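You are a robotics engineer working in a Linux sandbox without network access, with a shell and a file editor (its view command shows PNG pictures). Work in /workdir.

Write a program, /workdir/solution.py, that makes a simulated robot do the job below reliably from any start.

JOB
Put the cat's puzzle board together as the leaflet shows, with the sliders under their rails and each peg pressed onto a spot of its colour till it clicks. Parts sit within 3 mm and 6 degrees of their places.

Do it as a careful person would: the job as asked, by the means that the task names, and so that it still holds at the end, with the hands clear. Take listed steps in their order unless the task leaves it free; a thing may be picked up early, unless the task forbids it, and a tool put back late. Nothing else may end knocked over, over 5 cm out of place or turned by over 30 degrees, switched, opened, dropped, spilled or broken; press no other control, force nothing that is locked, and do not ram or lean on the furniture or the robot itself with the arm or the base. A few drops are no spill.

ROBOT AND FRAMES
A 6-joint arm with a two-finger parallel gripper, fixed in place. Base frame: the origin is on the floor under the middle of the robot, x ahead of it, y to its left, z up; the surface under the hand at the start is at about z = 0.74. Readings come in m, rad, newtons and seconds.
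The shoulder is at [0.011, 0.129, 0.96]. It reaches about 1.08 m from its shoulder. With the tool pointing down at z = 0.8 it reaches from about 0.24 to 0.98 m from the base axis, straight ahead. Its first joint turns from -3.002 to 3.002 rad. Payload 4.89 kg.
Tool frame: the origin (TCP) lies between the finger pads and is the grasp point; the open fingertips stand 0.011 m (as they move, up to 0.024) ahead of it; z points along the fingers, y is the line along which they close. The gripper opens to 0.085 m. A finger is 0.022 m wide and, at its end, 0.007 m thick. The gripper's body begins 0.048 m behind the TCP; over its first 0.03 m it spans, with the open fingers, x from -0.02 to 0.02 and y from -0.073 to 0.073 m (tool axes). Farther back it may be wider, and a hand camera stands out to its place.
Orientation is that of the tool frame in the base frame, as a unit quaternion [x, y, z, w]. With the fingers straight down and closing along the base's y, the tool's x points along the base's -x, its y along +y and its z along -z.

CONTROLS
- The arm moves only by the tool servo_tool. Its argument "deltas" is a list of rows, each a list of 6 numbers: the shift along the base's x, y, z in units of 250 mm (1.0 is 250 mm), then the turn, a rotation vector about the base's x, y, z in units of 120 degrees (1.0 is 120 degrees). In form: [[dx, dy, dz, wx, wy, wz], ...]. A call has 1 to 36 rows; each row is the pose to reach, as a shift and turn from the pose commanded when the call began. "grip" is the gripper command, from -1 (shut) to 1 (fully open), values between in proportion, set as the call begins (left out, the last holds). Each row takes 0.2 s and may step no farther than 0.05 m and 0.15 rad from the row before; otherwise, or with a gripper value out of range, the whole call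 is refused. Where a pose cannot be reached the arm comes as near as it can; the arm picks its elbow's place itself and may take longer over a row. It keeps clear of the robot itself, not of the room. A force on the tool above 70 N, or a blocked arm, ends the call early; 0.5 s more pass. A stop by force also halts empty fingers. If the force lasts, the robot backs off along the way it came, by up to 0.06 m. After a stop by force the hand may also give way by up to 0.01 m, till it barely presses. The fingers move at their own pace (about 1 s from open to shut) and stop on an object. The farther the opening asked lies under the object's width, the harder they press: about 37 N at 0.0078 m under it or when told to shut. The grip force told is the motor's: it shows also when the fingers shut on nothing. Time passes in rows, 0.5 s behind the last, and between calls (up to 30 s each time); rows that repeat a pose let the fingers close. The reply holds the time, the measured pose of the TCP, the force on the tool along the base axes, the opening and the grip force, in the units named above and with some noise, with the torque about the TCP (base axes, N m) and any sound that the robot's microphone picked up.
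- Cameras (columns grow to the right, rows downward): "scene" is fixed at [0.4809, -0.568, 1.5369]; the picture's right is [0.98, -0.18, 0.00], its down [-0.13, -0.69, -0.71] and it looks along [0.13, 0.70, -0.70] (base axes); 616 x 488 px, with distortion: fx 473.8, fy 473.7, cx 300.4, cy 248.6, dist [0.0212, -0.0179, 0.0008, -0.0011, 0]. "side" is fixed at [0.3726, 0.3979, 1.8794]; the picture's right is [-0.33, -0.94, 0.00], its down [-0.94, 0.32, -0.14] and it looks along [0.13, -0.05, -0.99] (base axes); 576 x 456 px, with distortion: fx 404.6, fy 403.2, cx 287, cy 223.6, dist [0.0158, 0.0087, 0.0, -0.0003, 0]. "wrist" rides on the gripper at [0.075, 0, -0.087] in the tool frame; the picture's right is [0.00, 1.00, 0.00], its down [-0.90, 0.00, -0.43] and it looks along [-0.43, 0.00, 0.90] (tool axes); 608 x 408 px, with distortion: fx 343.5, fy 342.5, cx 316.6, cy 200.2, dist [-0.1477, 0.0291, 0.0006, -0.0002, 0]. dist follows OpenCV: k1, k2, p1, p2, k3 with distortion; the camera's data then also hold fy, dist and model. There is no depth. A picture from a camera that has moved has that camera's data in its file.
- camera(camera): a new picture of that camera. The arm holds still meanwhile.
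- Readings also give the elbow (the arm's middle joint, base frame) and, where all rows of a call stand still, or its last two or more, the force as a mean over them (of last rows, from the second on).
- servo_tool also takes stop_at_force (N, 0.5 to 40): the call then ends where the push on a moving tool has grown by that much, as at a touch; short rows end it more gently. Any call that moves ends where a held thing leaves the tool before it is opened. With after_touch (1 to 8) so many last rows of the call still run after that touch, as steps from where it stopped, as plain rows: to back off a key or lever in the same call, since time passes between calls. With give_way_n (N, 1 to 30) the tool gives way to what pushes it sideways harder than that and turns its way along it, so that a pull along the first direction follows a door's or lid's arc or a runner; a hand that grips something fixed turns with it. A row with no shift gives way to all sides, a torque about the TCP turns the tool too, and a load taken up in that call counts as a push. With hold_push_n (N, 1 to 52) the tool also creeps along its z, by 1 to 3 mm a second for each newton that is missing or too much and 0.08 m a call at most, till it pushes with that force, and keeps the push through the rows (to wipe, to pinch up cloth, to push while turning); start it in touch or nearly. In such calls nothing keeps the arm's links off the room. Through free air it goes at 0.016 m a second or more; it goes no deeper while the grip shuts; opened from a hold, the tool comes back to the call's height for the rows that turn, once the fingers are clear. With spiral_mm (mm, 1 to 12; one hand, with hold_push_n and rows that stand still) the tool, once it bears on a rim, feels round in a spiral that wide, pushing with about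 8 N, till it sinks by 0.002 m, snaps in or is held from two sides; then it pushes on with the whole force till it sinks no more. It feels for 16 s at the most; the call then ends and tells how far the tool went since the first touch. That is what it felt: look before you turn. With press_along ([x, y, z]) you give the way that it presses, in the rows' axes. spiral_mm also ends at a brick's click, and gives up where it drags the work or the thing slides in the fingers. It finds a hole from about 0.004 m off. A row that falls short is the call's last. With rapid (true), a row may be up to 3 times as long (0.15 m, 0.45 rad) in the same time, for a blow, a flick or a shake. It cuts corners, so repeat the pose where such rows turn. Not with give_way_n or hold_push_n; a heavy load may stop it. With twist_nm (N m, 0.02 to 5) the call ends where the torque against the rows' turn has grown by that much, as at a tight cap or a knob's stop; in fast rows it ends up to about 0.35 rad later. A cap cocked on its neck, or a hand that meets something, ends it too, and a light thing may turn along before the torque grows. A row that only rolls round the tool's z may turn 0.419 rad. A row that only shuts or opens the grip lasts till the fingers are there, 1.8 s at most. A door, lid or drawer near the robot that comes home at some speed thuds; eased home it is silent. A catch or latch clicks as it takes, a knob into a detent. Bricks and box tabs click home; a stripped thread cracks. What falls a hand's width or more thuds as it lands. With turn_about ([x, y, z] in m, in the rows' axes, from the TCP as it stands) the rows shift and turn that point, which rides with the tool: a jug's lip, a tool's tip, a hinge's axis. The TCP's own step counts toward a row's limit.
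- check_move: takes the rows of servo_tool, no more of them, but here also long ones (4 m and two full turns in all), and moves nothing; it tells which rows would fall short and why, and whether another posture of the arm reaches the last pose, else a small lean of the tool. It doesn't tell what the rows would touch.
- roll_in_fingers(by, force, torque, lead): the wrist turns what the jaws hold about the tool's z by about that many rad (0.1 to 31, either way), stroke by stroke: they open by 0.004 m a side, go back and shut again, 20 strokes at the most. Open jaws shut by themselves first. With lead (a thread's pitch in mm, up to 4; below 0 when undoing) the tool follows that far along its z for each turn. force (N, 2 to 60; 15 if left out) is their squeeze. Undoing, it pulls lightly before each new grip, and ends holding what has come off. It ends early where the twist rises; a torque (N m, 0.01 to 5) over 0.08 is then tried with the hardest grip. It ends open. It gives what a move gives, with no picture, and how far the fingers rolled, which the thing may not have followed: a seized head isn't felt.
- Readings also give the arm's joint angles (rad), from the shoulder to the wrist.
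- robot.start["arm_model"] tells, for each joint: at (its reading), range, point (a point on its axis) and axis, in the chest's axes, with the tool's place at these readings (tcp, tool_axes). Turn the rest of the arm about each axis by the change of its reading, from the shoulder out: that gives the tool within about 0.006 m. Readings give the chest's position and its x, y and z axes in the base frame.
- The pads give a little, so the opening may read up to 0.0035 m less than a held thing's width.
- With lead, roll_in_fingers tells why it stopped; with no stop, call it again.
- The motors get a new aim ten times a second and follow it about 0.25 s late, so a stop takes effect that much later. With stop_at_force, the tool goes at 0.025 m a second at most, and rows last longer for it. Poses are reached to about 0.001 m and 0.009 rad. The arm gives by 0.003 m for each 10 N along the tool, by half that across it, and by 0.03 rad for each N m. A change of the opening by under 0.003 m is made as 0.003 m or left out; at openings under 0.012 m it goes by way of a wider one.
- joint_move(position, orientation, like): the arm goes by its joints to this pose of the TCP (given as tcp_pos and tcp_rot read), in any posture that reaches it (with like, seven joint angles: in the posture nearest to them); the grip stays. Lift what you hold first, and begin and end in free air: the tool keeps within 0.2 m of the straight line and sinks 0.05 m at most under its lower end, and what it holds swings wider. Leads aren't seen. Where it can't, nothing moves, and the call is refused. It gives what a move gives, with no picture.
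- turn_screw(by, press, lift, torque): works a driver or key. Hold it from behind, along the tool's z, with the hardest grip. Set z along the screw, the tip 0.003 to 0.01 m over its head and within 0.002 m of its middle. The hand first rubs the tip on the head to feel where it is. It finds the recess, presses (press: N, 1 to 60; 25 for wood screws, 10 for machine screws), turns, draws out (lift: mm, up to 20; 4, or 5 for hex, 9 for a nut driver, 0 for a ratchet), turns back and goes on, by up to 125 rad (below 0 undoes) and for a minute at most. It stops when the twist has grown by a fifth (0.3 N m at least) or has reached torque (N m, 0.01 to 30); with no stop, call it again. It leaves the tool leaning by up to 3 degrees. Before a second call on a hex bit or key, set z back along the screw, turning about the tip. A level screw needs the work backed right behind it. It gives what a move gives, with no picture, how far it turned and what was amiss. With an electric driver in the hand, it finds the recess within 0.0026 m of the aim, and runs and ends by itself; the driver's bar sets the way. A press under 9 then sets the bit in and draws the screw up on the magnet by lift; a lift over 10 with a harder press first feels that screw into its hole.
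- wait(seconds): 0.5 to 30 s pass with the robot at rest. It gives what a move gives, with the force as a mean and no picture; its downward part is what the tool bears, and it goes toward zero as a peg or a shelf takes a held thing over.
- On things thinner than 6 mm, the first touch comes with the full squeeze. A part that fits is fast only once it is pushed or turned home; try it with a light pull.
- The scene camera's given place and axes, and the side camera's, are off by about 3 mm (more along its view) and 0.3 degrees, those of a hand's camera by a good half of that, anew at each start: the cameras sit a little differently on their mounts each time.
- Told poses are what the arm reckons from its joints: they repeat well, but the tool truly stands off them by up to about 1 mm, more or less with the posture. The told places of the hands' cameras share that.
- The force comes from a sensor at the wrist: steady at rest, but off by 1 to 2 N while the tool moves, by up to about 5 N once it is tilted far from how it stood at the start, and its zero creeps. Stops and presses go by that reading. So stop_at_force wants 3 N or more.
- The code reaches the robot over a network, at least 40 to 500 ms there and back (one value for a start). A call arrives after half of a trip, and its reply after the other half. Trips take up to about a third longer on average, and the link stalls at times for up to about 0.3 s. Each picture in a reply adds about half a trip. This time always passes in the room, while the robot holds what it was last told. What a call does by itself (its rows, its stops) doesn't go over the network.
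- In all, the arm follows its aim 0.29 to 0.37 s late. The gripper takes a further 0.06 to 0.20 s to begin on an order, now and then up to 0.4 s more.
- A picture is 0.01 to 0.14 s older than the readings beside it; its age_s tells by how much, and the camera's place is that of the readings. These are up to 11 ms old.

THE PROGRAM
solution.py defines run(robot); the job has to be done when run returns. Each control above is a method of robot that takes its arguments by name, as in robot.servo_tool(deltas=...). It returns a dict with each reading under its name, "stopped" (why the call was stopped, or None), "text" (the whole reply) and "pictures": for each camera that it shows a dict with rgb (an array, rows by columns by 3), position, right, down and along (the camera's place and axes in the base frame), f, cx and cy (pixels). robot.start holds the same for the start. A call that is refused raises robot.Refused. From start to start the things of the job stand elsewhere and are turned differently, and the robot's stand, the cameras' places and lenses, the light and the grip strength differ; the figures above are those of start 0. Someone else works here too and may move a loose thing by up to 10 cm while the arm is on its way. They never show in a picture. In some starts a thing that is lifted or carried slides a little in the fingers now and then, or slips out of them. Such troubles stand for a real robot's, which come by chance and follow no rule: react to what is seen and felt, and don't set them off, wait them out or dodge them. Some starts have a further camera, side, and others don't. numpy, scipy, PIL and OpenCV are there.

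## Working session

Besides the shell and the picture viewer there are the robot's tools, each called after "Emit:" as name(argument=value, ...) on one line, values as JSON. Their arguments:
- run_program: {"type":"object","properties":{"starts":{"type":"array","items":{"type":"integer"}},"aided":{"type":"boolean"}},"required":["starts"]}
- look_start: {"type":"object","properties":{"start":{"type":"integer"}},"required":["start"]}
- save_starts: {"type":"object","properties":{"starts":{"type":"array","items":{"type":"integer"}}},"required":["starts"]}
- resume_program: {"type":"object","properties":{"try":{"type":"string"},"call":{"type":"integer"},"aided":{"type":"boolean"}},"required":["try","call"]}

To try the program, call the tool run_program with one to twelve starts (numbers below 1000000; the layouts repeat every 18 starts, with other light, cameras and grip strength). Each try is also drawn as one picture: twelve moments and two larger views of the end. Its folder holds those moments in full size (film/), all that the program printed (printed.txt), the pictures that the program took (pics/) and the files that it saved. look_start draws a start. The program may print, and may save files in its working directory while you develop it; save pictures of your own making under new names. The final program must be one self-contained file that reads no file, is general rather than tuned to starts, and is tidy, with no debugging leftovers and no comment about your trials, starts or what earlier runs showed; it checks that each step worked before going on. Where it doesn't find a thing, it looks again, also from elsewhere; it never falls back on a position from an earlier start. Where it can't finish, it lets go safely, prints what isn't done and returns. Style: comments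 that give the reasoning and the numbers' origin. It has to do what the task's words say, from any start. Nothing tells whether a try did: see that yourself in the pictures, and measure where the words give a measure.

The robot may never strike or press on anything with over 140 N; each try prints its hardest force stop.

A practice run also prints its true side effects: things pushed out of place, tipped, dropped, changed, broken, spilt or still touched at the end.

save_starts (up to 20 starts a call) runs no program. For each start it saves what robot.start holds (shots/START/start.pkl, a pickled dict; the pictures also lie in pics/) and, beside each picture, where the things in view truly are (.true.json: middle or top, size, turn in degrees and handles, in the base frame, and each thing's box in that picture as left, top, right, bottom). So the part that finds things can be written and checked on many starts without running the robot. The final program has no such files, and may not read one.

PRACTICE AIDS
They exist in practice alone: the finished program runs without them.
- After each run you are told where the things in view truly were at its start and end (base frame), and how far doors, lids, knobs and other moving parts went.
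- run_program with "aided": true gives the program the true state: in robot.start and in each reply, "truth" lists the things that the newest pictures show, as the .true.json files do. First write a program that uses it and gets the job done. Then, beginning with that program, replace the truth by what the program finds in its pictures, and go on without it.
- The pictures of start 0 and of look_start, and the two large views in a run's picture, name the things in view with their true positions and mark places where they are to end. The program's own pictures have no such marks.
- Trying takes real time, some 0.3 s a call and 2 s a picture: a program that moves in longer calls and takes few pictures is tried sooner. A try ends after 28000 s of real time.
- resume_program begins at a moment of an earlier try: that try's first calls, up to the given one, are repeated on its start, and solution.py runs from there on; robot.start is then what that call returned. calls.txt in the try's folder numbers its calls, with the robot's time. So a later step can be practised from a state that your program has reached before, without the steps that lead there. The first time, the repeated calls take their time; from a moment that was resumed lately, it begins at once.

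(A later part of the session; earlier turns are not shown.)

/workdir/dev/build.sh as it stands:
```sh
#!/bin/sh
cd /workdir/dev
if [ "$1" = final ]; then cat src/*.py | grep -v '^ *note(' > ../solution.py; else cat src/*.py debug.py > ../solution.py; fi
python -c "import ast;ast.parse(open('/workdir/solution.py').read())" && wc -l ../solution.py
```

```bash
cd /workdir/dev && ./build.sh final && cp ../solution.py final_034.py && awk 'length>120' ../solution.py | wc -l; grep -n -i -E "note\(|debug|truth|open\(|pickle|start [0-9]|trial|earlier run|practice" ../solution.py; python -m pyflakes ../solution.py 2>&1 | head; wc src/*.py; sed -n 1,330p ../solution.py
```

```text
1880 ../solution.py
0
python3.13: No module named pyflakes
    90    411   2718 src/a_geometry.py
   272   2226  14801 src/b_shapes.py
   322   2342  17714 src/c_vision.py
   377   2736  21629 src/d_world.py
   201   1369  10720 src/e_arm.py
   201   1694  12166 src/f_plan.py
   435   2782  23280 src/g_job.py
  1898  13560 103028 total
"""Puts the cat's puzzle board together, in the order of its leaflet.

Every part is known as a solid shape of one colour. The hand camera surveys the table, and the shapes
are fitted to the outlines in its pictures. For each place on the board a planner then picks a part
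and a grip, and sets the part down in between where it has to be turned upright. Parts go in by feel,
and each is looked at afterwards. Whatever goes wrong raises Trouble, upon which the robot looks again
and plans anew from what it sees.

Lengths are in m and angles in rad, unless noted; a pose is a 4 x 4 matrix, in the base frame as a rule.
"""

from collections import Counter, namedtuple
from functools import lru_cache
from itertools import product

import cv2
import numpy as np
from scipy.ndimage import distance_transform_edt, label, maximum_filter1d
from scipy.optimize import least_squares
from scipy.spatial import ConvexHull
from scipy.spatial.transform import Rotation

MM = 0.001
DEG = np.pi / 180
EX, EY, EZ = np.eye(3)
TABLE = 0.74  # height of the table top, given with the task


class Trouble(Exception):
    """A step did not work out; the caller looks again and decides anew."""


# ---------------------------------------------------------------- poses

def unit(v):
    v = np.asarray(v, float)
    return v / np.maximum(np.linalg.norm(v, axis=-1, keepdims=True), 1e-12)


def turn(vector):
    return Rotation.from_rotvec(vector).as_matrix()


def pose(place=(0, 0, 0), axes=np.eye(3)):
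    T = np.eye(4)
    T[:3, :3], T[:3, 3] = axes, place
    return T


def inverse(T):
    return pose(-T[:3, :3].T @ T[:3, 3], T[:3, :3].T)


def apply(T, points):
    """Points through one pose, or through each of a stack of poses."""
    if np.ndim(points) == 1:
        return T[..., :3, :3] @ points + T[..., :3, 3]
    return points @ np.swapaxes(T[..., :3, :3], -1, -2) + T[..., None, :3, 3]


def shifted(T, by):
    T = T.copy()
    T[..., :3, 3] += by
    return T


def turned(T, vector, about):
    R = turn(vector)
    return pose(about - R @ about, R) @ T


def turn_between(A, B):
    """Rotation vector, in base axes, that takes pose A's axes to pose B's."""
    return Rotation.from_matrix(B[:3, :3] @ A[:3, :3].T).as_rotvec()


def swing_to(a, b):
    """Rotation vector of the shortest turn from direction a to direction b."""
    axis = np.cross(a, b)
    if np.linalg.norm(axis) < 1e-9:
        axis = np.cross(a, EX if abs(a[0]) < 0.9 else EY)
    return unit(axis) * np.arccos(np.clip(a @ b, -1, 1))


def blend(A, B, share):
    return pose(A[:3, 3] + share * (B[:3, 3] - A[:3, 3]), turn(share * turn_between(A, B)) @ A[:3, :3])


def heading(angle):
    return np.array([np.cos(angle), np.sin(angle), 0.0])


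# ---------------------------------------------------------------- colours
# Colours are told apart by log(red / green) and log(blue / green), counted from the table's own
# green, which takes out the camera's colour cast. Each runs from a pale to a deep end; the ends
# were read off hand-camera pictures. Neutral ones are split by brightness afterwards.

(UNSEEN, BENCH, WOOD, BROWN, WHITE, GREY, BLACK, CLAY,
 RED, YELLOW, BLUE, TEAL, ORANGE, GREEN, PURPLE) = range(15)
HUES = {
    BENCH: ((0.04, 0.03), (-0.20, 0.0)), WHITE: ((0.17, 0.12), (0.26, 0.24)),
    WOOD: ((0.26, 0.0), (0.48, -0.33)), BROWN: ((0.40, 0.10), (0.70, -0.24)),
    CLAY: ((0.88, -0.27), (1.05, -0.40)), RED: ((1.05, 0.14), (2.0, 0.05)),
    YELLOW: ((0.28, -0.75), (0.45, -2.5)), ORANGE: ((0.58, -0.70), (0.90, -0.95)),
    BLUE: ((-0.18, 0.50), (-0.70, 1.05)), TEAL: ((-0.75, 0.11), (-1.5, 0.13)),
    GREEN: ((-0.28, -0.25), (-0.90, -0.85)), PURPLE: ((0.52, 0.56), (1.0, 1.3))}
# In strong light the camera flattens whatever is bright, so these colours draw in towards white. The board
# tells how far: its red ratio is 0.30 or more in plain light (a glare of 0), and 0.19 at a glare of 1.
GLARING_HUES = {
    WHITE: ((0.14, 0.08), (0.22, 0.22)), WOOD: ((0.19, 0.01), (0.31, -0.20)),
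    BROWN: ((0.40, 0.0), (0.62, -0.30)), RED: ((0.80, 0.09), (2.0, 0.05)),
    YELLOW: ((0.17, -0.27), (0.27, -2.5)), ORANGE: ((0.32, -0.38), (0.60, -1.0))}
PLAIN_WOOD, GLARING_WOOD = 0.30, 0.19
HUE_SPAN, HUE_STEP = 2.5, 0.01


@lru_cache(None)
def hue_chart(glare):
    """The nearest colour for each cell of a grid over the two log ratios."""
    steps = np.arange(-HUE_SPAN, HUE_SPAN, HUE_STEP) + HUE_STEP / 2
    grid = np.stack(np.meshgrid(steps, steps, indexing="ij"), -1)
    distances = []
    for colour, ends in HUES.items():
        pale, deep = (1 - glare) * np.array(ends) + glare * np.array(GLARING_HUES.get(colour, ends))
        share = np.clip((grid - pale) @ (deep - pale) / np.sum((deep - pale) ** 2), 0, 1)
        distances.append(np.linalg.norm(grid - pale - share[..., None] * (deep - pale), axis=-1))
    return np.array(list(HUES), np.uint8)[np.argmin(distances, 0)]


# ---------------------------------------------------------------- shapes
# All sizes are in mm and were measured in close-ups by the hand camera. A shape is a union of
# convex pieces, each given by its corners; a part's origin is the middle of its foot, z is up.

def lathe(*profile, sides=32):
    """Round piece from (radius, height) pairs."""
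    a = np.arange(sides) * 2 * np.pi / sides
    return np.vstack([np.c_[r * np.cos(a), r * np.sin(a), np.full(sides, z)] for r, z in profile]) * MM


def block(xs, ys, zs):
    return np.array([(x, y, z) for x in xs for y in ys for z in zs], float) * MM


def slab(xs, outline):
    """Piece that has the same (y, z) outline at both x."""
    return np.array([(x, y, z) for x in xs for y, z in outline], float) * MM


def skin(pieces, gap):
    """Points on the faces of convex pieces, about `gap` apart."""
    points = []
    for piece in pieces:
        for a, b, c in piece[ConvexHull(piece).simplices]:
            n = int(max(np.linalg.norm(b - a), np.linalg.norm(c - a), np.linalg.norm(c - b)) / gap * 1.5) + 1
            i, j = np.triu_indices(n + 1)
            points.append(a + np.outer(i / n, b - a) + np.outer((n - j) / n, c - a))
    points = np.vstack(points)
    return points[np.unique(np.round(points / gap), axis=0, return_index=True)[1]]


def walls(pieces):
    """Per piece the planes (normal, offset) of its faces."""
    planes = [ConvexHull(piece).equations for piece in pieces]
    return [p[np.unique(np.round(p, 4), axis=0, return_index=True)[1]] for p in planes]


def distance_to(planes, points):
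    """Distance of each point from a shape, below 0 inside; it errs on the short side at corners."""
    return np.min([(points @ p[:, :3].T + p[:, 3]).max(-1) for p in planes], 0)


class Kind:
    """What is known of one sort of part.

    rests: turns (axis, degrees) from upright to each way it can lie on a flat top, upright first.
    holds: where the jaws can take it, as a height on its axis and the line along which they close.
    flips: turns about its middle that leave it looking the same; round parts also spin about z.
    squat: whether it falls back on its foot when let go at a slant of 40 degrees.
    """

    def __init__(self, name, colours, pieces, rests, holds, flips=(), spins=False, squat=False):
        self.name, self.colours, self.pieces, self.holds = name, colours, pieces, holds
        self.spins, self.squat = spins, squat
        self.corners = np.vstack(pieces)
        self.height = self.corners[:, 2].max()
        self.middle = EZ * self.height / 2
        self.radius = np.linalg.norm(self.corners - self.middle, axis=1).max()
        self.skin = skin(pieces, 2 * MM)
        self.planes = walls(pieces)
        self.rests = [turn(axis * angle * DEG) for axis, angle in [(EZ, 0), *rests]]
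        self.alike = np.array([turned(pose(axes=turn(EZ * spin * DEG)), flip, self.middle)
                               for flip in [np.zeros(3), *flips] for spin in range(0, 360 if spins else 1, 15)])
        # Probes lie a little inside the skin, so that they show the part's colour from any side.
        # Those of the crown lie on what faces up, where the board's colour isn't reflected.
        spread, top = (points[np.linspace(0, len(points) - 1, 48).astype(int)] for points in
                       (self.skin, self.skin[distance_to(self.planes, self.skin + EZ * 3 * MM) > 1.5 * MM]))
        self.probes = spread + 2 * MM * unit(self.skin.mean(0) - spread)
        self.crown = top + 2 * MM * unit(top.mean(0) - top)
        self.own = np.isin(np.arange(PURPLE + 1), colours)

    def headings(self, axes, degrees):
        """These axes, turned about the vertical in steps, as far as that makes a difference."""
        if self.spins and abs(axes[2, 2]) > 0.99:
            return [axes]
        return [turn(EZ * angle * DEG) @ axes for angle in range(0, 360, degrees)]

    def is_flat(self, T):
        """Whether this pose is one in which it lies on a flat top, as against leaning on something."""
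        return np.max((T @ self.alike)[:, 2, :3] @ np.array(self.rests)[:, 2].T) > np.cos(1.5 * DEG)

    def lying(self, axes, spot):
        """Pose with these axes, the middle over the spot and the lowest corner level with it."""
        T = pose(spot - axes @ self.middle, axes)
        T[2, 3] = spot[2] - (self.corners @ axes[2]).min()
        return T


def slider(colour_name, colour):
    plate = np.vstack([block((-25, 25), (-16, 16), (0, 5.5)), block((-21, 21), (-20, 20), (0, 5.5))])
    holds = [(19, heading(angle * DEG)) for angle in range(0, 180, 15)] + [(3, EX), (3, EY)]
    return Kind(colour_name + " slider", [colour], [plate, lathe((9.6, 5), (9.6, 22.5), (7.5, 25.6))],
                [(EX, 120), (EY, 129), (EX, 180)], holds, flips=[EZ * np.pi], squat=True)


def peg(name, colour, height, lean, holds):
    shape = lathe((11, 0), (11, 12), (8, height - 5), (6.1, height - 2), (3, height), sides=24)
    # Where a lying peg is hard to get at, the jaws may also close on it askew, or on its two ends.
    lying = turn(EY * lean * DEG)
    askew = [(11, heading(angle * DEG) @ lying) for angle in (55, 70, 110, 125)]
    ends = [(height / 2, heading(angle * DEG) @ lying) for angle in range(-30, 31, 15)]
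    return Kind(name, [colour], [shape], [(EY, lean), (EX, 180)], [(z, EY) for z in holds] + askew + ends, spins=True)


def drum(colour_name, colour):
    pieces = [lathe((19.2, -32.9), (22, -31.3), (22, 31.3), (19.2, 32.9), sides=6),
              lathe((3.3, -39.4), (3.3, 39.4), sides=8)]
    flips = [(Rotation.from_rotvec(EX * k * 60 * DEG) * Rotation.from_rotvec(EZ * j * np.pi)).as_rotvec()
             for k in range(6) for j in range(2)]
    return Kind(colour_name + " drum", [colour], [p[:, [2, 0, 1]] + EZ * 19.05 * MM for p in pieces], [],
                [(19, EY), (19, EX)], flips[1:])


HORN = np.array([(4.7, 70), (4.7, 79), (8.2, 85), (15, 85), (21.8, 75.5), (21.8, 70)])
SLIDERS = [slider("red", RED), slider("yellow", YELLOW), slider("blue", BLUE)]
PIN = Kind("stop pin", [BLACK, GREY], [lathe((8.2, 0), (9, 1.2), (9, 40.8), (7.8, 42))], [(EY, 90)],
           [(36, EY), (28, EY), (21, EY)], flips=[EX * np.pi], spins=True)
PEGS = [peg("teal peg", TEAL, 34, 100, (11.5, 14)), peg("orange peg", ORANGE, 58, 94, (14, 22))]
UPRIGHT = Kind("upright", [BROWN], [block((-6.9, 6.9), (-21.8, 21.8), (0, 70)), slab((-6.9, 6.9), HORN),
                                    slab((-6.9, 6.9), HORN * (-1, 1))], [(EY, 90), (EX, 90)],
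               list(product((62, 45), (EX, EY))), flips=[EZ * np.pi])
DRUMS = [drum("purple", PURPLE), drum("green", GREEN)]
CUP = Kind("cup", [WHITE, GREY], [lathe((22, 0), (23, 1.5), (23, 36))], [(EY, 90), (EX, 180)],
           [(28, EY), (18, EY)], spins=True)
COVER = Kind("cover", [BROWN], [lathe((19, 0), (19, 6)), lathe((25, 6), (25, 9.6)),
                                lathe((9.6, 9), (9.6, 26.7), (7.3, 29.8))], [(EY, 130), (EX, 180)],
             [(22, EY), (8, EY)], spins=True, squat=True)
KINDS = [*SLIDERS, PIN, *PEGS, UPRIGHT, *DRUMS, CUP, COVER]

# The board's origin is the middle of its underside; x runs towards the cup wells and y towards
# the slots for the uprights.
BOARD_TOP = 24
HOLE_DEPTH = 17  # of the slots, the wells and the pin's hole
TRACK_Y, MOUTH_X, PIN_X = -64, 60, 48
STUDS = [(-135 + 37 * i, 2) for i in range(6)]  # orange spots at even i, teal ones at odd i
STUD_HEIGHT = 9
SLOTS = [(-128 + 82 * i, 64) for i in range(3)]
WELLS = [(118, 62), (118, -2)]
RAILS = [block((-156, MOUTH_X), ys, (BOARD_TOP, 35)) for ys in ((-94, -79), (-49, -34))]
BOARD = [block((-160, 160), (-100, 100), (0, BOARD_TOP)), *RAILS, block((-156, -144), (-79, -49), (BOARD_TOP, 32)),
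         *[block((x - 3, x + 3), (y - 3, y + 3), (BOARD_TOP, BOARD_TOP + STUD_HEIGHT)) for x, y in STUDS]]
BOARD_SKIN, BOARD_PLANES = skin(BOARD, 2.5 * MM), walls(BOARD)
RINGS = [*[(well, 23.6) for well in WELLS], ((PIN_X, TRACK_Y), 9.2), *[(stud, 8.75) for stud in STUDS]]  # holes, spots
# What on the board could be taken for a part: the coloured spots, and the dark rails and holes.
SPOTS = [lathe((radius, BOARD_TOP)) + np.r_[centre, 0] * MM for centre, radius in RINGS]
MARKS = [*BOARD[1:], *SPOTS, *[block((x - 7, x + 7), (y - 22, y + 22), (BOARD_TOP,)) for x, y in SLOTS]]


class Place:
    """Where a part belongs. `way` is the shift (mm) from there back to where it enters its hole or track."""

    def __init__(self, kind, x, y, z, way):
        self.kind, self.pose, self.way = kind, pose(np.array([x, y, BOARD_TOP + z]) * MM), np.array(way) * MM


# The leaflet's steps 2 to 11, in their order. Its view from above has the sliders side by side in
# the middle of their track, and the purple drum nearer to the cups.
PLACES = [*[Place(kind, -103.2 + 50.5 * i, TRACK_Y, 0, (193 - 50.5 * i, 0, 0)) for i, kind in enumerate(SLIDERS)],
          Place(PIN, PIN_X, TRACK_Y, -HOLE_DEPTH, (0, 0, HOLE_DEPTH)),
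          *[Place(PEGS[1 - i % 2], *STUDS[i], 0, (0, 0, STUD_HEIGHT)) for i in (1, 3, 5, 0, 2, 4)],
          *[Place(UPRIGHT, *slot, -HOLE_DEPTH, (0, 0, HOLE_DEPTH)) for slot in SLOTS],
          *[Place(kind, SLOTS[1 - i][0] + 41, SLOTS[0][1], 37, (0, 0, 35)) for i, kind in enumerate(DRUMS)],
          *[Place(CUP, *well, -HOLE_DEPTH, (0, 0, HOLE_DEPTH)) for well in WELLS],
          *[Place(COVER, *well, 13, (0, 0, 6)) for well in WELLS]]


def board_edges():
    """Points on the edges in the board's top face, and the ways from the pale wood across them."""
    points, ways = [], []

    def line(a, b, way):
        for p in np.linspace(a, b, int(np.linalg.norm(np.subtract(a, b)) / 4) + 2):
            points.append(p)
            ways.append(way)

    line((-156, 100.1), (156, 100.1), (0, 1))
    line((66, -100.1), (156, -100.1), (0, -1))
    line((160.1, -96), (160.1, 96), (1, 0))
    line((-160.1, -26), (-160.1, 96), (-1, 0))
    for x, y in SLOTS:
        for s in (-1, 1):
            line((x - 4.5, y + 22.2 * s), (x + 4.5, y + 22.2 * s), (0, -s))
            line((x + 7.1 * s, y - 19), (x + 7.1 * s, y + 19), (-s, 0))
    for centre, radius in RINGS:
        for a in np.linspace(0, 2 * np.pi, int(radius * 1.7), endpoint=False):
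            points.append(centre + radius * heading(a)[:2])
            ways.append(-heading(a)[:2])
    return np.c_[points, np.full(len(points), BOARD_TOP)] * MM, np.c_[ways, np.zeros(len(ways))]


BOARD_EDGES, BOARD_EDGE_WAYS = board_edges()
BOARD_RIM = np.any(np.abs(BOARD_EDGES[:, :2]) > np.array([160, 100]) * MM, 1)

# The leaflet is an A3 card that leans back by 30 degrees on a stand; its origin is the middle of
# its lower edge, and x points to its back.
LEAFLET = [np.vstack([block((0, 185), (-210, 210), (0,)), block((149, 160), (-210, 210), (257,))])]
LEAFLET_FACE = [slab((-210, 210), [(0, 1.5), (149, 258)])[:, [1, 0, 2]]]
PAPER = (WHITE, GREY, WOOD)  # in warm light it has the tint of pale wood
LEAFLET_SKIN, LEAFLET_PLANES = skin(LEAFLET, 5 * MM), walls(LEAFLET)
```

Emit:
run_program(starts=[300,301,302,303,304,305,306,307,308,309,310,311])

```text
start 300: the program ran to its end; ended at 1660 s after 744 calls; force stops 0; side effects: none; picture: runs/034_start300/film.png
truly, at the start (base frame, m): puzzle board middle [0.761, -0.063, 0.758], turned -95.0 degrees; red slider middle [0.843, -0.514, 0.753], turned 121.0 degrees; yellow slider middle [0.576, -0.025, 0.753], turned 60.0 degrees; blue slider middle [0.725, -0.534, 0.753], turned -93.0 degrees; stop pin middle [0.929, 0.024, 0.761], turned 139.0 degrees; notched upright middle [0.752, 0.313, 0.782], turned 24.0 degrees; notched upright middle [0.641, 0.264, 0.782], turned -173.0 degrees; notched upright middle [0.594, 0.375, 0.782], turned -173.0 degrees; green treat drum middle [0.699, 0.164, 0.759], turned -89.0 degrees; purple treat drum middle [0.96, 0.298, 0.759], turned 82.0 degrees; treat cup middle [0.77, 0.231, 0.758], turned -24.0 degrees; cup cover middle [0.689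, -0.305, 0.755], turned -28.0 degrees; treat cup middle [0.941, 0.172, 0.758], turned -28.0 degrees; cup cover middle [0.595, -0.419, 0.755], turned 136.0 degrees; tall orange peg middle [0.999, -0.062, 0.75], turned 102.0 degrees; short teal peg middle [0.928, -0.124, 0.75], turned 0.0 degrees
truly, at the end (base frame, m): puzzle board middle [0.759, -0.061, 0.758], turned -95.0 degrees; red slider middle [0.705, 0.047, 0.777], turned 85.0 degrees; yellow slider middle [0.7, -0.004, 0.777], turned 86.0 degrees; blue slider middle [0.696, -0.054, 0.777], turned -96.0 degrees; stop pin middle [0.691, -0.103, 0.768], turned 117.0 degrees; notched upright middle [0.827, -0.021, 0.789], turned 85.0 degrees; notched upright middle [0.834, 0.061, 0.789], turned 85.0 degrees; notched upright middle [0.82, -0.103, 0.789], turned 84.0 degrees; green treat drum middle [0.83, 0.019, 0.819], turned 85.0 degrees; purple treat drum middle [0.823, -0.062, 0.82], turned -95.0 degrees; treat cup middle [0.747, -0.178, 0.765], turned -59.0 degrees; cup cover middle [0.81, -0.184, 0.791], turned -18.0 degrees; treat cup middle [0.81, -0.185, 0.765], turned -47.0 degrees; cup cover middle [0.746, -0.179, 0.791], turned 160.0 degrees; tall orange peg middle [0.773, 0.073, 0.793], turned 63.0 degrees; short teal peg middle [0.763, -0.037, 0.781], turned 178.0 degrees
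Setback: the red slider doesn't sit in its place
Setback: the teal peg has shifted in the jaws
Setback: the teal peg is no longer where it was
Setback: stopped in row 13: the held thing left the tool; the commanded pose is now the measured one
The puzzle is put together.

start 301: the program ran to its end; ended at 1088 s after 600 calls; force stops 0; side effects: none; picture: runs/034_start301/film.png
truly, at the start (base frame, m): puzzle board middle [0.724, -0.053, 0.758], turned 84.0 degrees; red slider middle [0.699, -0.288, 0.753], turned 8.0 degrees; yellow slider middle [0.604, -0.316, 0.753], turned -105.0 degrees; blue slider middle [0.742, -0.523, 0.753], turned 107.0 degrees; stop pin middle [0.651, 0.168, 0.761], turned -85.0 degrees; notched upright middle [0.82, 0.159, 0.782], turned 150.0 degrees; notched upright middle [0.81, 0.311, 0.782], turned 116.0 degrees; notched upright middle [0.641, 0.236, 0.782], turned 139.0 degrees; green treat drum middle [0.706, 0.311, 0.759], turned -81.0 degrees; purple treat drum middle [0.937, 0.347, 0.759], turned 17.0 degrees; treat cup middle [0.784, 0.24, 0.758], turned 65.0 degrees; cup cover middle [1.053, -0.366, 0.755], turned 179.0 degrees; treat cup middle [0.722, 0.426, 0.758], turned -111.0 degrees; cup cover middle [0.912, -0.488, 0.755], turned -129.0 degrees; tall orange peg middle [0.677, -0.407, 0.75], turned 95.0 degrees; short teal peg middle [0.867, -0.303, 0.75], turned 149.0 degrees
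truly, at the end (base frame, m): puzzle board middle [0.725, -0.053, 0.758], turned 84.0 degrees; red slider middle [0.778, -0.163, 0.777], turned 84.0 degrees; yellow slider middle [0.783, -0.111, 0.777], turned -96.0 degrees; blue slider middle [0.788, -0.061, 0.777], turned 85.0 degrees; stop pin middle [0.793, -0.012, 0.768], turned -75.0 degrees; notched upright middle [0.82, 0.159, 0.782], turned 150.0 degrees; notched upright middle [0.81, 0.311, 0.782], turned 116.0 degrees; notched upright middle [0.641, 0.236, 0.782], turned 139.0 degrees; green treat drum middle [0.706, 0.311, 0.759], turned -81.0 degrees; purple treat drum middle [0.937, 0.347, 0.759], turned 17.0 degrees; treat cup middle [0.784, 0.24, 0.758], turned 65.0 degrees; cup cover middle [1.053, -0.366, 0.755], turned 179.0 degrees; treat cup middle [0.722, 0.426, 0.758], turned -111.0 degrees; cup cover middle [0.912, -0.488, 0.755], turned -129.0 degrees; tall orange peg middle [0.677, -0.407, 0.75], turned 95.0 degrees; short teal peg middle [0.713, -0.151, 0.781], turned 31.0 degrees
Setback: stopped in row 6: the held thing left the tool; the commanded pose is now the measured one
Setback: no teal peg can be found
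Setback: no teal peg can be found
Setback: no teal peg can be found
Setback: no teal peg can be found
Setback: no teal peg can be found
Setback: no teal peg can be found
Setback: no teal peg can be found
Setback: no teal peg can be found
Setback: no teal peg can be found
Setback: no teal peg can be found
Setback: no teal peg can be found
Setback: no teal peg can be found
Setback: no teal peg can be found
Stopped: too many setbacks
Not put in: teal peg, orange peg, orange peg, orange peg, upright, upright, upright, purple drum, green drum, cup, cup, cover, cover

start 302: the program ran to its end; ended at 1244 s after 688 calls; force stops 0; side effects: none; picture: runs/034_start302/film.png
truly, at the start (base frame, m): puzzle board middle [0.841, 0.075, 0.758], turned -91.0 degrees; red slider middle [0.932, -0.367, 0.753], turned -16.0 degrees; yellow slider middle [0.677, -0.308, 0.753], turned -133.0 degrees; blue slider middle [0.674, -0.398, 0.753], turned 52.0 degrees; stop pin middle [0.821, -0.132, 0.761], turned 81.0 degrees; notched upright middle [1.013, 0.343, 0.782], turned -79.0 degrees; notched upright middle [0.653, 0.267, 0.782], turned 115.0 degrees; notched upright middle [0.783, 0.351, 0.782], turned -96.0 degrees; green treat drum middle [0.753, 0.524, 0.759], turned 154.0 degrees; purple treat drum middle [0.67, -0.07, 0.759], turned -155.0 degrees; treat cup middle [0.685, 0.119, 0.758], turned 58.0 degrees; cup cover middle [0.888, -0.153, 0.755], turned 10.0 degrees; treat cup middle [0.683, 0.392, 0.758], turned 62.0 degrees; cup cover middle [0.772, -0.268, 0.755], turned 18.0 degrees; tall orange peg middle [0.983, -0.034, 0.75], turned 125.0 degrees; short teal peg middle [1.099, -0.216, 0.75], turned 21.0 degrees
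truly, at the end (base frame, m): puzzle board middle [0.84, 0.076, 0.758], turned -90.0 degrees; red slider middle [0.777, 0.181, 0.777], turned 89.0 degrees; yellow slider middle [0.776, 0.131, 0.777], turned -90.0 degrees; blue slider middle [0.776, 0.079, 0.777], turned 90.0 degrees; stop pin middle [0.776, 0.029, 0.768], turned 82.0 degrees; notched upright middle [0.904, 0.122, 0.789], turned -91.0 degrees; notched upright middle [0.905, 0.204, 0.789], turned 90.0 degrees; notched upright middle [0.904, 0.04, 0.789], turned -90.0 degrees; green treat drum middle [0.905, 0.163, 0.819], turned -90.0 degrees; purple treat drum middle [0.904, 0.082, 0.819], turned -90.0 degrees; treat cup middle [0.902, -0.041, 0.765], turned 42.0 degrees; cup cover middle [0.902, -0.041, 0.791], turned 10.0 degrees; treat cup middle [0.838, -0.041, 0.765], turned 33.0 degrees; cup cover middle [0.838, -0.041, 0.791], turned 32.0 degrees; tall orange peg middle [0.843, 0.211, 0.793], turned -107.0 degrees; short teal peg middle [0.842, 0.1, 0.782], turned -178.0 degrees
Setback: stopped in row 6: the held thing left the tool; the commanded pose is now the measured one
Setback: the jaws didn't get the teal peg
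Setback: stopped in row 2: the held thing left the tool; the commanded pose is now the measured one
Setback: stopped in row 8: the held thing left the tool; the commanded pose is now the measured one
Setback: stopped in row 14: the held thing left the tool; the commanded pose is now the measured one
The puzzle is put together.

start 303: the program ran to its end; ended at 1121 s after 617 calls; force stops 0; side effects: none; picture: runs/034_start303/film.png
truly, at the start (base frame, m): puzzle board middle [0.776, 0.045, 0.758], turned -93.0 degrees; red slider middle [0.581, -0.339, 0.753], turned -64.0 degrees; yellow slider middle [0.573, -0.128, 0.753], turned 62.0 degrees; blue slider middle [0.695, -0.232, 0.753], turned -36.0 degrees; stop pin middle [0.631, 0.111, 0.761], turned -51.0 degrees; notched upright middle [0.759, 0.562, 0.782], turned -96.0 degrees; notched upright middle [0.77, 0.401, 0.782], turned -147.0 degrees; notched upright middle [0.668, 0.436, 0.782], turned -161.0 degrees; green treat drum middle [0.746, 0.466, 0.759], turned -8.0 degrees; purple treat drum middle [0.896, 0.323, 0.759], turned 22.0 degrees; treat cup middle [0.67, 0.321, 0.758], turned 141.0 degrees; cup cover middle [0.548, 0.131, 0.755], turned -72.0 degrees; treat cup middle [0.577, 0.309, 0.758], turned -139.0 degrees; cup cover middle [0.694, -0.403, 0.755], turned -58.0 degrees; tall orange peg middle [0.837, -0.165, 0.75], turned 28.0 degrees; short teal peg middle [0.593, -0.238, 0.75], turned -149.0 degrees
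truly, at the end (base frame, m): puzzle board middle [0.777, 0.048, 0.758], turned -92.0 degrees; red slider middle [0.717, 0.153, 0.777], turned -92.0 degrees; yellow slider middle [0.715, 0.103, 0.777], turned 88.0 degrees; blue slider middle [0.713, 0.052, 0.777], turned -92.0 degrees; stop pin middle [0.711, 0.003, 0.768], turned -64.0 degrees; notched upright middle [0.839, 0.01, 0.789], turned -92.0 degrees; notched upright middle [0.846, 0.174, 0.789], turned -92.0 degrees; notched upright middle [0.843, 0.092, 0.789], turned 88.0 degrees; green treat drum middle [0.843, 0.133, 0.819], turned 88.0 degrees; purple treat drum middle [0.84, 0.051, 0.819], turned -92.0 degrees; treat cup middle [0.835, -0.072, 0.765], turned 110.0 degrees; cup cover middle [0.835, -0.072, 0.791], turned -89.0 degrees; treat cup middle [0.771, -0.07, 0.765], turned -171.0 degrees; cup cover middle [0.771, -0.069, 0.791], turned -30.0 degrees; tall orange peg middle [0.784, 0.183, 0.793], turned -128.0 degrees; short teal peg middle [0.78, 0.072, 0.781], turned -2.0 degrees
Setback: the jaws didn't get the cup
The puzzle is put together.

start 304: the program ran to its end; ended at 1141 s after 550 calls; force stops 0; side effects: none; picture: runs/034_start304/film.png
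truly, at the start (base frame, m): puzzle board middle [0.766, 0.045, 0.758], turned 1.0 degrees; red slider middle [0.655, -0.271, 0.753], turned -162.0 degrees; yellow slider middle [0.673, -0.442, 0.753], turned -68.0 degrees; blue slider middle [0.845, -0.413, 0.753], turned 127.0 degrees; stop pin middle [0.868, -0.342, 0.761], turned 70.0 degrees; notched upright middle [0.889, 0.415, 0.782], turned -27.0 degrees; notched upright middle [0.859, 0.255, 0.782], turned 92.0 degrees; notched upright middle [0.656, 0.379, 0.782], turned 105.0 degrees; green treat drum middle [0.793, 0.4, 0.759], turned -10.0 degrees; purple treat drum middle [0.746, 0.212, 0.759], turned -26.0 degrees; treat cup middle [0.632, 0.239, 0.758], turned 26.0 degrees; cup cover middle [1.013, -0.303, 0.755], turned 150.0 degrees; treat cup middle [0.767, 0.297, 0.758], turned 169.0 degrees; cup cover middle [0.738, -0.241, 0.755], turned -101.0 degrees; tall orange peg middle [0.689, -0.15, 0.75], turned -30.0 degrees; short teal peg middle [0.917, -0.326, 0.75], turned 61.0 degrees
truly, at the end (base frame, m): puzzle board middle [0.762, 0.048, 0.758], turned 3.0 degrees; red slider middle [0.663, -0.021, 0.777], turned -177.0 degrees; yellow slider middle [0.713, -0.018, 0.777], turned 4.0 degrees; blue slider middle [0.765, -0.016, 0.777], turned -176.0 degrees; stop pin middle [0.814, -0.014, 0.768], turned 88.0 degrees; notched upright middle [0.795, 0.114, 0.789], turned -177.0 degrees; notched upright middle [0.632, 0.106, 0.789], turned 3.0 degrees; notched upright middle [0.714, 0.109, 0.789], turned 3.0 degrees; green treat drum middle [0.672, 0.108, 0.82], turned 3.0 degrees; purple treat drum middle [0.754, 0.111, 0.82], turned 2.0 degrees; treat cup middle [0.878, 0.115,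 0.765], turned 14.0 degrees; cup cover middle [0.88, 0.051, 0.791], turned 153.0 degrees; treat cup middle [0.88, 0.05, 0.765], turned 112.0 degrees; cup cover middle [0.877, 0.115, 0.791], turned -68.0 degrees; tall orange peg middle [0.628, 0.044, 0.793], turned 166.0 degrees; short teal peg middle [0.812, 0.052, 0.781], turned 43.0 degrees
The puzzle is put together.

start 305: the program ran to its end; ended at 1162 s after 634 calls; force stops 0; side effects: none; picture: runs/034_start305/film.png
truly, at the start (base frame, m): puzzle board middle [0.672, 0.011, 0.758], turned -100.0 degrees; red slider middle [0.572, -0.602, 0.753], turned -9.0 degrees; yellow slider middle [0.481, -0.231, 0.753], turned 71.0 degrees; blue slider middle [0.827, -0.325, 0.753], turned 94.0 degrees; stop pin middle [0.743, -0.351, 0.761], turned 134.0 degrees; notched upright middle [0.614, 0.228, 0.782], turned 100.0 degrees; notched upright middle [0.676, 0.351, 0.782], turned -57.0 degrees; notched upright middle [0.897, 0.374, 0.782], turned 5.0 degrees; green treat drum middle [0.89, 0.156, 0.759], turned 45.0 degrees; purple treat drum middle [0.494, 0.11, 0.759], turned 113.0 degrees; treat cup middle [0.551, 0.338, 0.758], turned -81.0 degrees; cup cover middle [0.708, -0.269, 0.755], turned -127.0 degrees; treat cup middle [0.545, 0.248, 0.758], turned -97.0 degrees; cup cover middle [0.644, -0.444, 0.755], turned 104.0 degrees; tall orange peg middle [0.624, -0.239, 0.75], turned -30.0 degrees; short teal peg middle [0.831, -0.429, 0.75], turned -167.0 degrees
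truly, at the end (base frame, m): puzzle board middle [0.671, 0.014, 0.758], turned -99.0 degrees; red slider middle [0.625, 0.127, 0.777], turned 82.0 degrees; yellow slider middle [0.617, 0.077, 0.777], turned 81.0 degrees; blue slider middle [0.608, 0.027, 0.777], turned 80.0 degrees; stop pin middle [0.6, -0.023, 0.768], turned 155.0 degrees; notched upright middle [0.755, 0.13, 0.789], turned 81.0 degrees; notched upright middle [0.742, 0.049, 0.789], turned -99.0 degrees; notched upright middle [0.729, -0.032, 0.789], turned -99.0 degrees; green treat drum middle [0.748, 0.09, 0.82], turned 81.0 degrees; purple treat drum middle [0.735, 0.009, 0.819], turned 81.0 degrees; treat cup middle [0.651, -0.102, 0.765], turned -124.0 degrees; cup cover middle [0.714, -0.112, 0.791], turned -122.0 degrees; treat cup middle [0.714, -0.112, 0.765], turned -127.0 degrees; cup cover middle [0.651, -0.102, 0.791], turned 125.0 degrees; tall orange peg middle [0.695, 0.147, 0.793], turned -134.0 degrees; short teal peg middle [0.665, -0.036, 0.781], turned -177.0 degrees
Setback: stopped in row 2: the held thing left the tool; the commanded pose is now the measured one
Setback: stopped in row 2: the held thing left the tool; the commanded pose is now the measured one
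The puzzle is put together.

start 306: the program ran to its end; ended at 1024 s after 587 calls; force stops 0; side effects: none; picture: runs/034_start306/film.png
truly, at the start (base frame, m): puzzle board middle [0.756, 0.275, 0.758], turned 95.0 degrees; red slider middle [0.635, -0.235, 0.753], turned 100.0 degrees; yellow slider middle [0.592, -0.073, 0.753], turned -174.0 degrees; blue slider middle [0.534, 0.01, 0.753], turned 111.0 degrees; stop pin middle [0.561, 0.211, 0.761], turned -42.0 degrees; notched upright middle [0.777, 0.519, 0.782], turned 13.0 degrees; notched upright middle [0.833, 0.574, 0.782], turned -147.0 degrees; notched upright middle [0.68, 0.526, 0.782], turned -60.0 degrees; green treat drum middle [0.6, 0.543, 0.759], turned -66.0 degrees; purple treat drum middle [0.668, 0.645, 0.759], turned -11.0 degrees; treat cup middle [0.589, 0.363, 0.758], turned -66.0 degrees; cup cover middle [0.681, -0.024, 0.755], turned -8.0 degrees; treat cup middle [0.51, 0.659, 0.758], turned -171.0 degrees; cup cover middle [0.556, 0.115, 0.755], turned -109.0 degrees; tall orange peg middle [0.824, 0.049, 0.75], turned -28.0 degrees; short teal peg middle [0.777, -0.183, 0.75], turned -145.0 degrees
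truly, at the end (base frame, m): puzzle board middle [0.756, 0.276, 0.758], turned 95.0 degrees; red slider middle [0.829, 0.179, 0.777], turned 94.0 degrees; yellow slider middle [0.825, 0.229, 0.777], turned -85.0 degrees; blue slider middle [0.82, 0.279, 0.777], turned 94.0 degrees; stop pin middle [0.816, 0.329, 0.768], turned -38.0 degrees; notched upright middle [0.703, 0.143, 0.789], turned -85.0 degrees; notched upright middle [0.69, 0.306, 0.789], turned -85.0 degrees; notched upright middle [0.697, 0.225, 0.789], turned -85.0 degrees; green treat drum middle [0.7, 0.184, 0.819], turned 95.0 degrees; purple treat drum middle [0.694, 0.266, 0.819], turned 95.0 degrees; treat cup middle [0.685, 0.388, 0.765], turned -61.0 degrees; cup cover middle [0.749, 0.394, 0.791], turned 27.0 degrees; treat cup middle [0.749, 0.394, 0.765], turned 163.0 degrees; cup cover middle [0.685, 0.388, 0.791], turned -90.0 degrees; tall orange peg middle [0.759, 0.215, 0.793], turned -125.0 degrees; short teal peg middle [0.75, 0.325, 0.781], turned -24.0 degrees
The puzzle is put together.

start 307: the program ran to its end; ended at 1174 s after 611 calls; force stops 0; side effects: none; picture: runs/034_start307/film.png
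truly, at the start (base frame, m): puzzle board middle [0.809, 0.105, 0.758], turned -90.0 degrees; red slider middle [0.634, -0.208, 0.753], turned 26.0 degrees; yellow slider middle [0.905, -0.272, 0.753], turned -180.0 degrees; blue slider middle [0.745, -0.29, 0.753], turned 54.0 degrees; stop pin middle [0.698, -0.214, 0.761], turned 78.0 degrees; notched upright middle [0.852, 0.47, 0.782], turned -180.0 degrees; notched upright middle [0.661, 0.302, 0.782], turned 123.0 degrees; notched upright middle [0.78, 0.397, 0.782], turned 179.0 degrees; green treat drum middle [0.971, 0.377, 0.759], turned -42.0 degrees; purple treat drum middle [0.903, 0.57, 0.759], turned 144.0 degrees; treat cup middle [0.869, 0.396, 0.758], turned 112.0 degrees; cup cover middle [0.654, -0.338, 0.755], turned 80.0 degrees; treat cup middle [0.649, 0.231, 0.758], turned 38.0 degrees; cup cover middle [0.821, -0.252, 0.755], turned 2.0 degrees; tall orange peg middle [0.618, 0.013, 0.75], turned 15.0 degrees; short teal peg middle [0.872, -0.101, 0.75], turned -96.0 degrees
truly, at the end (base frame, m): puzzle board middle [0.809, 0.105, 0.758], turned -90.0 degrees; red slider middle [0.746, 0.208, 0.777], turned 90.0 degrees; yellow slider middle [0.746, 0.158, 0.777], turned -90.0 degrees; blue slider middle [0.745, 0.106, 0.777], turned 90.0 degrees; stop pin middle [0.745, 0.057, 0.768], turned 109.0 degrees; notched upright middle [0.874, 0.069, 0.789], turned 90.0 degrees; notched upright middle [0.874, 0.232, 0.789], turned 90.0 degrees; notched upright middle [0.874, 0.151, 0.789], turned 90.0 degrees; green treat drum middle [0.875, 0.192, 0.819], turned -90.0 degrees; purple treat drum middle [0.875, 0.11, 0.819], turned 90.0 degrees; treat cup middle [0.871, -0.013, 0.765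], turned 82.0 degrees; cup cover middle [0.808, -0.013, 0.791], turned 110.0 degrees; treat cup middle [0.807, -0.012, 0.765], turned 8.0 degrees; cup cover middle [0.871, -0.013, 0.791], turned 17.0 degrees; tall orange peg middle [0.812, 0.166, 0.793], turned -106.0 degrees; short teal peg middle [0.812, 0.203, 0.781], turned 76.0 degrees
Setback: the teal peg is no longer where it was
The puzzle is put together.

start 308: the program ran to its end; ended at 1047 s after 601 calls; force stops 0; side effects: none; picture: runs/034_start308/film.png
truly, at the start (base frame, m): puzzle board middle [0.82, 0.061, 0.758], turned -91.0 degrees; red slider middle [0.777, -0.257, 0.753], turned 59.0 degrees; yellow slider middle [0.699, -0.19, 0.753], turned -97.0 degrees; blue slider middle [0.703, -0.464, 0.753], turned 59.0 degrees; stop pin middle [0.93, -0.216, 0.761], turned -120.0 degrees; notched upright middle [0.647, 0.291, 0.782], turned -87.0 degrees; notched upright middle [0.938, 0.304, 0.782], turned -64.0 degrees; notched upright middle [1.023, 0.248, 0.782], turned 118.0 degrees; green treat drum middle [0.841, 0.344, 0.759], turned 30.0 degrees; purple treat drum middle [0.645, 0.056, 0.759], turned -119.0 degrees; treat cup middle [0.903, 0.446, 0.758], turned -178.0 degrees; cup cover middle [0.8, -0.161, 0.755], turned -128.0 degrees; treat cup middle [0.672, 0.437, 0.758], turned 175.0 degrees; cup cover middle [0.871, -0.512, 0.755], turned 176.0 degrees; tall orange peg middle [0.995, -0.057, 0.75], turned -51.0 degrees; short teal peg middle [0.657, -0.288, 0.75], turned -125.0 degrees
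truly, at the end (base frame, m): puzzle board middle [0.819, 0.062, 0.758], turned -90.0 degrees; red slider middle [0.756, 0.167, 0.777], turned 90.0 degrees; yellow slider middle [0.755, 0.115, 0.777], turned -91.0 degrees; blue slider middle [0.755, 0.065, 0.777], turned 89.0 degrees; stop pin middle [0.754, 0.014, 0.768], turned -117.0 degrees; notched upright middle [0.883, 0.025, 0.789], turned -90.0 degrees; notched upright middle [0.883, 0.19, 0.789], turned -90.0 degrees; notched upright middle [0.883, 0.107, 0.789], turned 90.0 degrees; green treat drum middle [0.883, 0.149, 0.819], turned 90.0 degrees; purple treat drum middle [0.882, 0.067, 0.82], turned 90.0 degrees; treat cup middle [0.88, -0.055, 0.765], turned 153.0 degrees; cup cover middle [0.88, -0.056, 0.791], turned -128.0 degrees; treat cup middle [0.816, -0.055, 0.765], turned 130.0 degrees; cup cover middle [0.816, -0.055, 0.791], turned -170.0 degrees; tall orange peg middle [0.821, 0.197, 0.793], turned -147.0 degrees; short teal peg middle [0.821, 0.012, 0.781], turned 164.0 degrees
Setback: the orange peg is no longer where it was
The puzzle is put together.

start 309: the program ran to its end; ended at 1124 s after 596 calls; force stops 0; side effects: none; picture: runs/034_start309/film.png
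truly, at the start (base frame, m): puzzle board middle [0.84, 0.046, 0.758], turned 92.0 degrees; red slider middle [0.947, -0.208, 0.753], turned -70.0 degrees; yellow slider middle [0.682, -0.084, 0.753], turned -126.0 degrees; blue slider middle [0.846, -0.32, 0.753], turned 17.0 degrees; stop pin middle [0.781, -0.356, 0.761], turned 140.0 degrees; notched upright middle [0.743, 0.33, 0.782], turned -92.0 degrees; notched upright middle [0.684, 0.392, 0.782], turned -81.0 degrees; notched upright middle [0.884, 0.282, 0.782], turned -8.0 degrees; green treat drum middle [0.874, 0.363, 0.759], turned 41.0 degrees; purple treat drum middle [0.826, 0.488, 0.759], turned 90.0 degrees; treat cup middle [0.677, 0.063, 0.758], turned 65.0 degrees; cup cover middle [0.948, -0.375, 0.755], turned 31.0 degrees; treat cup middle [0.67, 0.272, 0.758], turned 90.0 degrees; cup cover middle [0.841, -0.471, 0.755], turned 72.0 degrees; tall orange peg middle [0.996, 0.007, 0.75], turned -22.0 degrees; short teal peg middle [0.831, -0.158, 0.75], turned 87.0 degrees
truly, at the end (base frame, m): puzzle board middle [0.84, 0.047, 0.758], turned 91.0 degrees; red slider middle [0.906, -0.056, 0.777], turned -89.0 degrees; yellow slider middle [0.905, -0.006, 0.777], turned -88.0 degrees; blue slider middle [0.904, 0.045, 0.777], turned 91.0 degrees; stop pin middle [0.903, 0.095, 0.768], turned 171.0 degrees; notched upright middle [0.777, -0.001, 0.789], turned -89.0 degrees; notched upright middle [0.775, 0.081, 0.789], turned -89.0 degrees; notched upright middle [0.779, -0.083, 0.789], turned -89.0 degrees; green treat drum middle [0.779, -0.042, 0.819], turned -89.0 degrees; purple treat drum middle [0.775, 0.04, 0.819], turned -89.0 degrees; treat cup middle [0.775, 0.163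, 0.765], turned 66.0 degrees; cup cover middle [0.775, 0.163, 0.791], turned 62.0 degrees; treat cup middle [0.84, 0.164, 0.765], turned 77.0 degrees; cup cover middle [0.84, 0.164, 0.791], turned 118.0 degrees; tall orange peg middle [0.841, -0.088, 0.793], turned 130.0 degrees; short teal peg middle [0.84, -0.051, 0.781], turned -48.0 degrees
The puzzle is put together.

start 310: the program ran to its end; ended at 1145 s after 570 calls; force stops 0; side effects: none; picture: runs/034_start310/film.png
truly, at the start (base frame, m): puzzle board middle [0.686, -0.153, 0.758], turned -173.0 degrees; red slider middle [0.722, -0.556, 0.753], turned 112.0 degrees; yellow slider middle [0.589, -0.572, 0.753], turned 167.0 degrees; blue slider middle [0.687, -0.429, 0.753], turned -69.0 degrees; stop pin middle [0.576, -0.307, 0.761], turned 130.0 degrees; notched upright middle [0.569, 0.137, 0.782], turned 151.0 degrees; notched upright middle [0.487, -0.026, 0.782], turned -18.0 degrees; notched upright middle [0.822, 0.193, 0.782], turned -29.0 degrees; green treat drum middle [0.864, 0.069, 0.759], turned 8.0 degrees; purple treat drum middle [0.716, 0.047, 0.759], turned -4.0 degrees; treat cup middle [0.585, 0.046, 0.758], turned -94.0 degrees; cup cover middle [0.503, -0.375, 0.755], turned -82.0 degrees; treat cup middle [0.619, 0.208, 0.758], turned -72.0 degrees; cup cover middle [0.651, -0.344, 0.755], turned -125.0 degrees; tall orange peg middle [0.576, -0.506, 0.75], turned -14.0 degrees; short teal peg middle [0.891, -0.509, 0.75], turned 122.0 degrees
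truly, at the end (base frame, m): puzzle board middle [0.685, -0.152, 0.758], turned -173.0 degrees; red slider middle [0.781, -0.076, 0.777], turned -173.0 degrees; yellow slider middle [0.73, -0.082, 0.777], turned -173.0 degrees; blue slider middle [0.679, -0.088, 0.777], turned 7.0 degrees; stop pin middle [0.63, -0.094, 0.768], turned 151.0 degrees; notched upright middle [0.657, -0.219, 0.789], turned -173.0 degrees; notched upright middle [0.82, -0.2, 0.789], turned 7.0 degrees; notched upright middle [0.738, -0.21, 0.789], turned -173.0 degrees; green treat drum middle [0.779, -0.204, 0.819], turned 7.0 degrees; purple treat drum middle [0.698, -0.214, 0.819], turned 6.0 degrees; treat cup middle [0.575, -0.227, 0.765], turned -116.0 degrees; cup cover middle [0.567, -0.164, 0.791], turned -61.0 degrees; treat cup middle [0.568, -0.163, 0.765], turned -125.0 degrees; cup cover middle [0.575, -0.227, 0.791], turned -118.0 degrees; tall orange peg middle [0.746, -0.147, 0.793], turned 141.0 degrees; short teal peg middle [0.783, -0.142, 0.781], turned -144.0 degrees
The puzzle is put together.

start 311: the program ran to its end; ended at 1371 s after 708 calls; force stops 0; side effects: none; picture: runs/034_start311/film.png
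truly, at the start (base frame, m): puzzle board middle [0.824, 0.171, 0.758], turned -94.0 degrees; red slider middle [0.911, -0.335, 0.753], turned -116.0 degrees; yellow slider middle [0.677, -0.056, 0.753], turned -18.0 degrees; blue slider middle [0.811, -0.241, 0.753], turned -102.0 degrees; stop pin middle [0.634, 0.209, 0.761], turned 89.0 degrees; notched upright middle [0.913, 0.569, 0.782], turned 122.0 degrees; notched upright middle [0.78, 0.441, 0.782], turned -124.0 degrees; notched upright middle [0.735, 0.525, 0.782], turned -155.0 degrees; green treat drum middle [0.702, 0.604, 0.759], turned 32.0 degrees; purple treat drum middle [0.987, 0.471, 0.759], turned -120.0 degrees; treat cup middle [0.643, 0.363, 0.758], turned -87.0 degrees; cup cover middle [0.66, 0.139, 0.755], turned 151.0 degrees; treat cup middle [0.713, 0.45, 0.758], turned -20.0 degrees; cup cover middle [1.002, -0.128, 0.755], turned -76.0 degrees; tall orange peg middle [0.994, 0.117, 0.75], turned -49.0 degrees; short teal peg middle [0.826, -0.343, 0.75], turned 88.0 degrees
truly, at the end (base frame, m): puzzle board middle [0.824, 0.173, 0.758], turned -93.0 degrees; red slider middle [0.766, 0.28, 0.777], turned -92.0 degrees; yellow slider middle [0.763, 0.229, 0.777], turned 87.0 degrees; blue slider middle [0.76, 0.179, 0.777], turned -93.0 degrees; stop pin middle [0.757, 0.129, 0.768], turned 86.0 degrees; notched upright middle [0.89, 0.215, 0.789], turned 87.0 degrees; notched upright middle [0.894, 0.297, 0.789], turned -94.0 degrees; notched upright middle [0.885, 0.133, 0.789], turned 87.0 degrees; green treat drum middle [0.892, 0.257, 0.819], turned 87.0 degrees; purple treat drum middle [0.888, 0.175, 0.82], turned -93.0 degrees; treat cup middle [0.815, 0.056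, 0.765], turned -105.0 degrees; cup cover middle [0.879, 0.052, 0.791], turned 147.0 degrees; treat cup middle [0.879, 0.052, 0.765], turned -54.0 degrees; cup cover middle [0.815, 0.056, 0.791], turned -64.0 degrees; tall orange peg middle [0.833, 0.307, 0.793], turned -115.0 degrees; short teal peg middle [0.827, 0.197, 0.781], turned -28.0 degrees
Setback: the jaws didn't get the yellow slider
Setback: the yellow slider doesn't sit in its place
Setback: stopped in row 15: the held thing left the tool; the commanded pose is now the measured one
Setback: stopped in row 12: the held thing left the tool; the commanded pose is now the measured one
The puzzle is put together.
```

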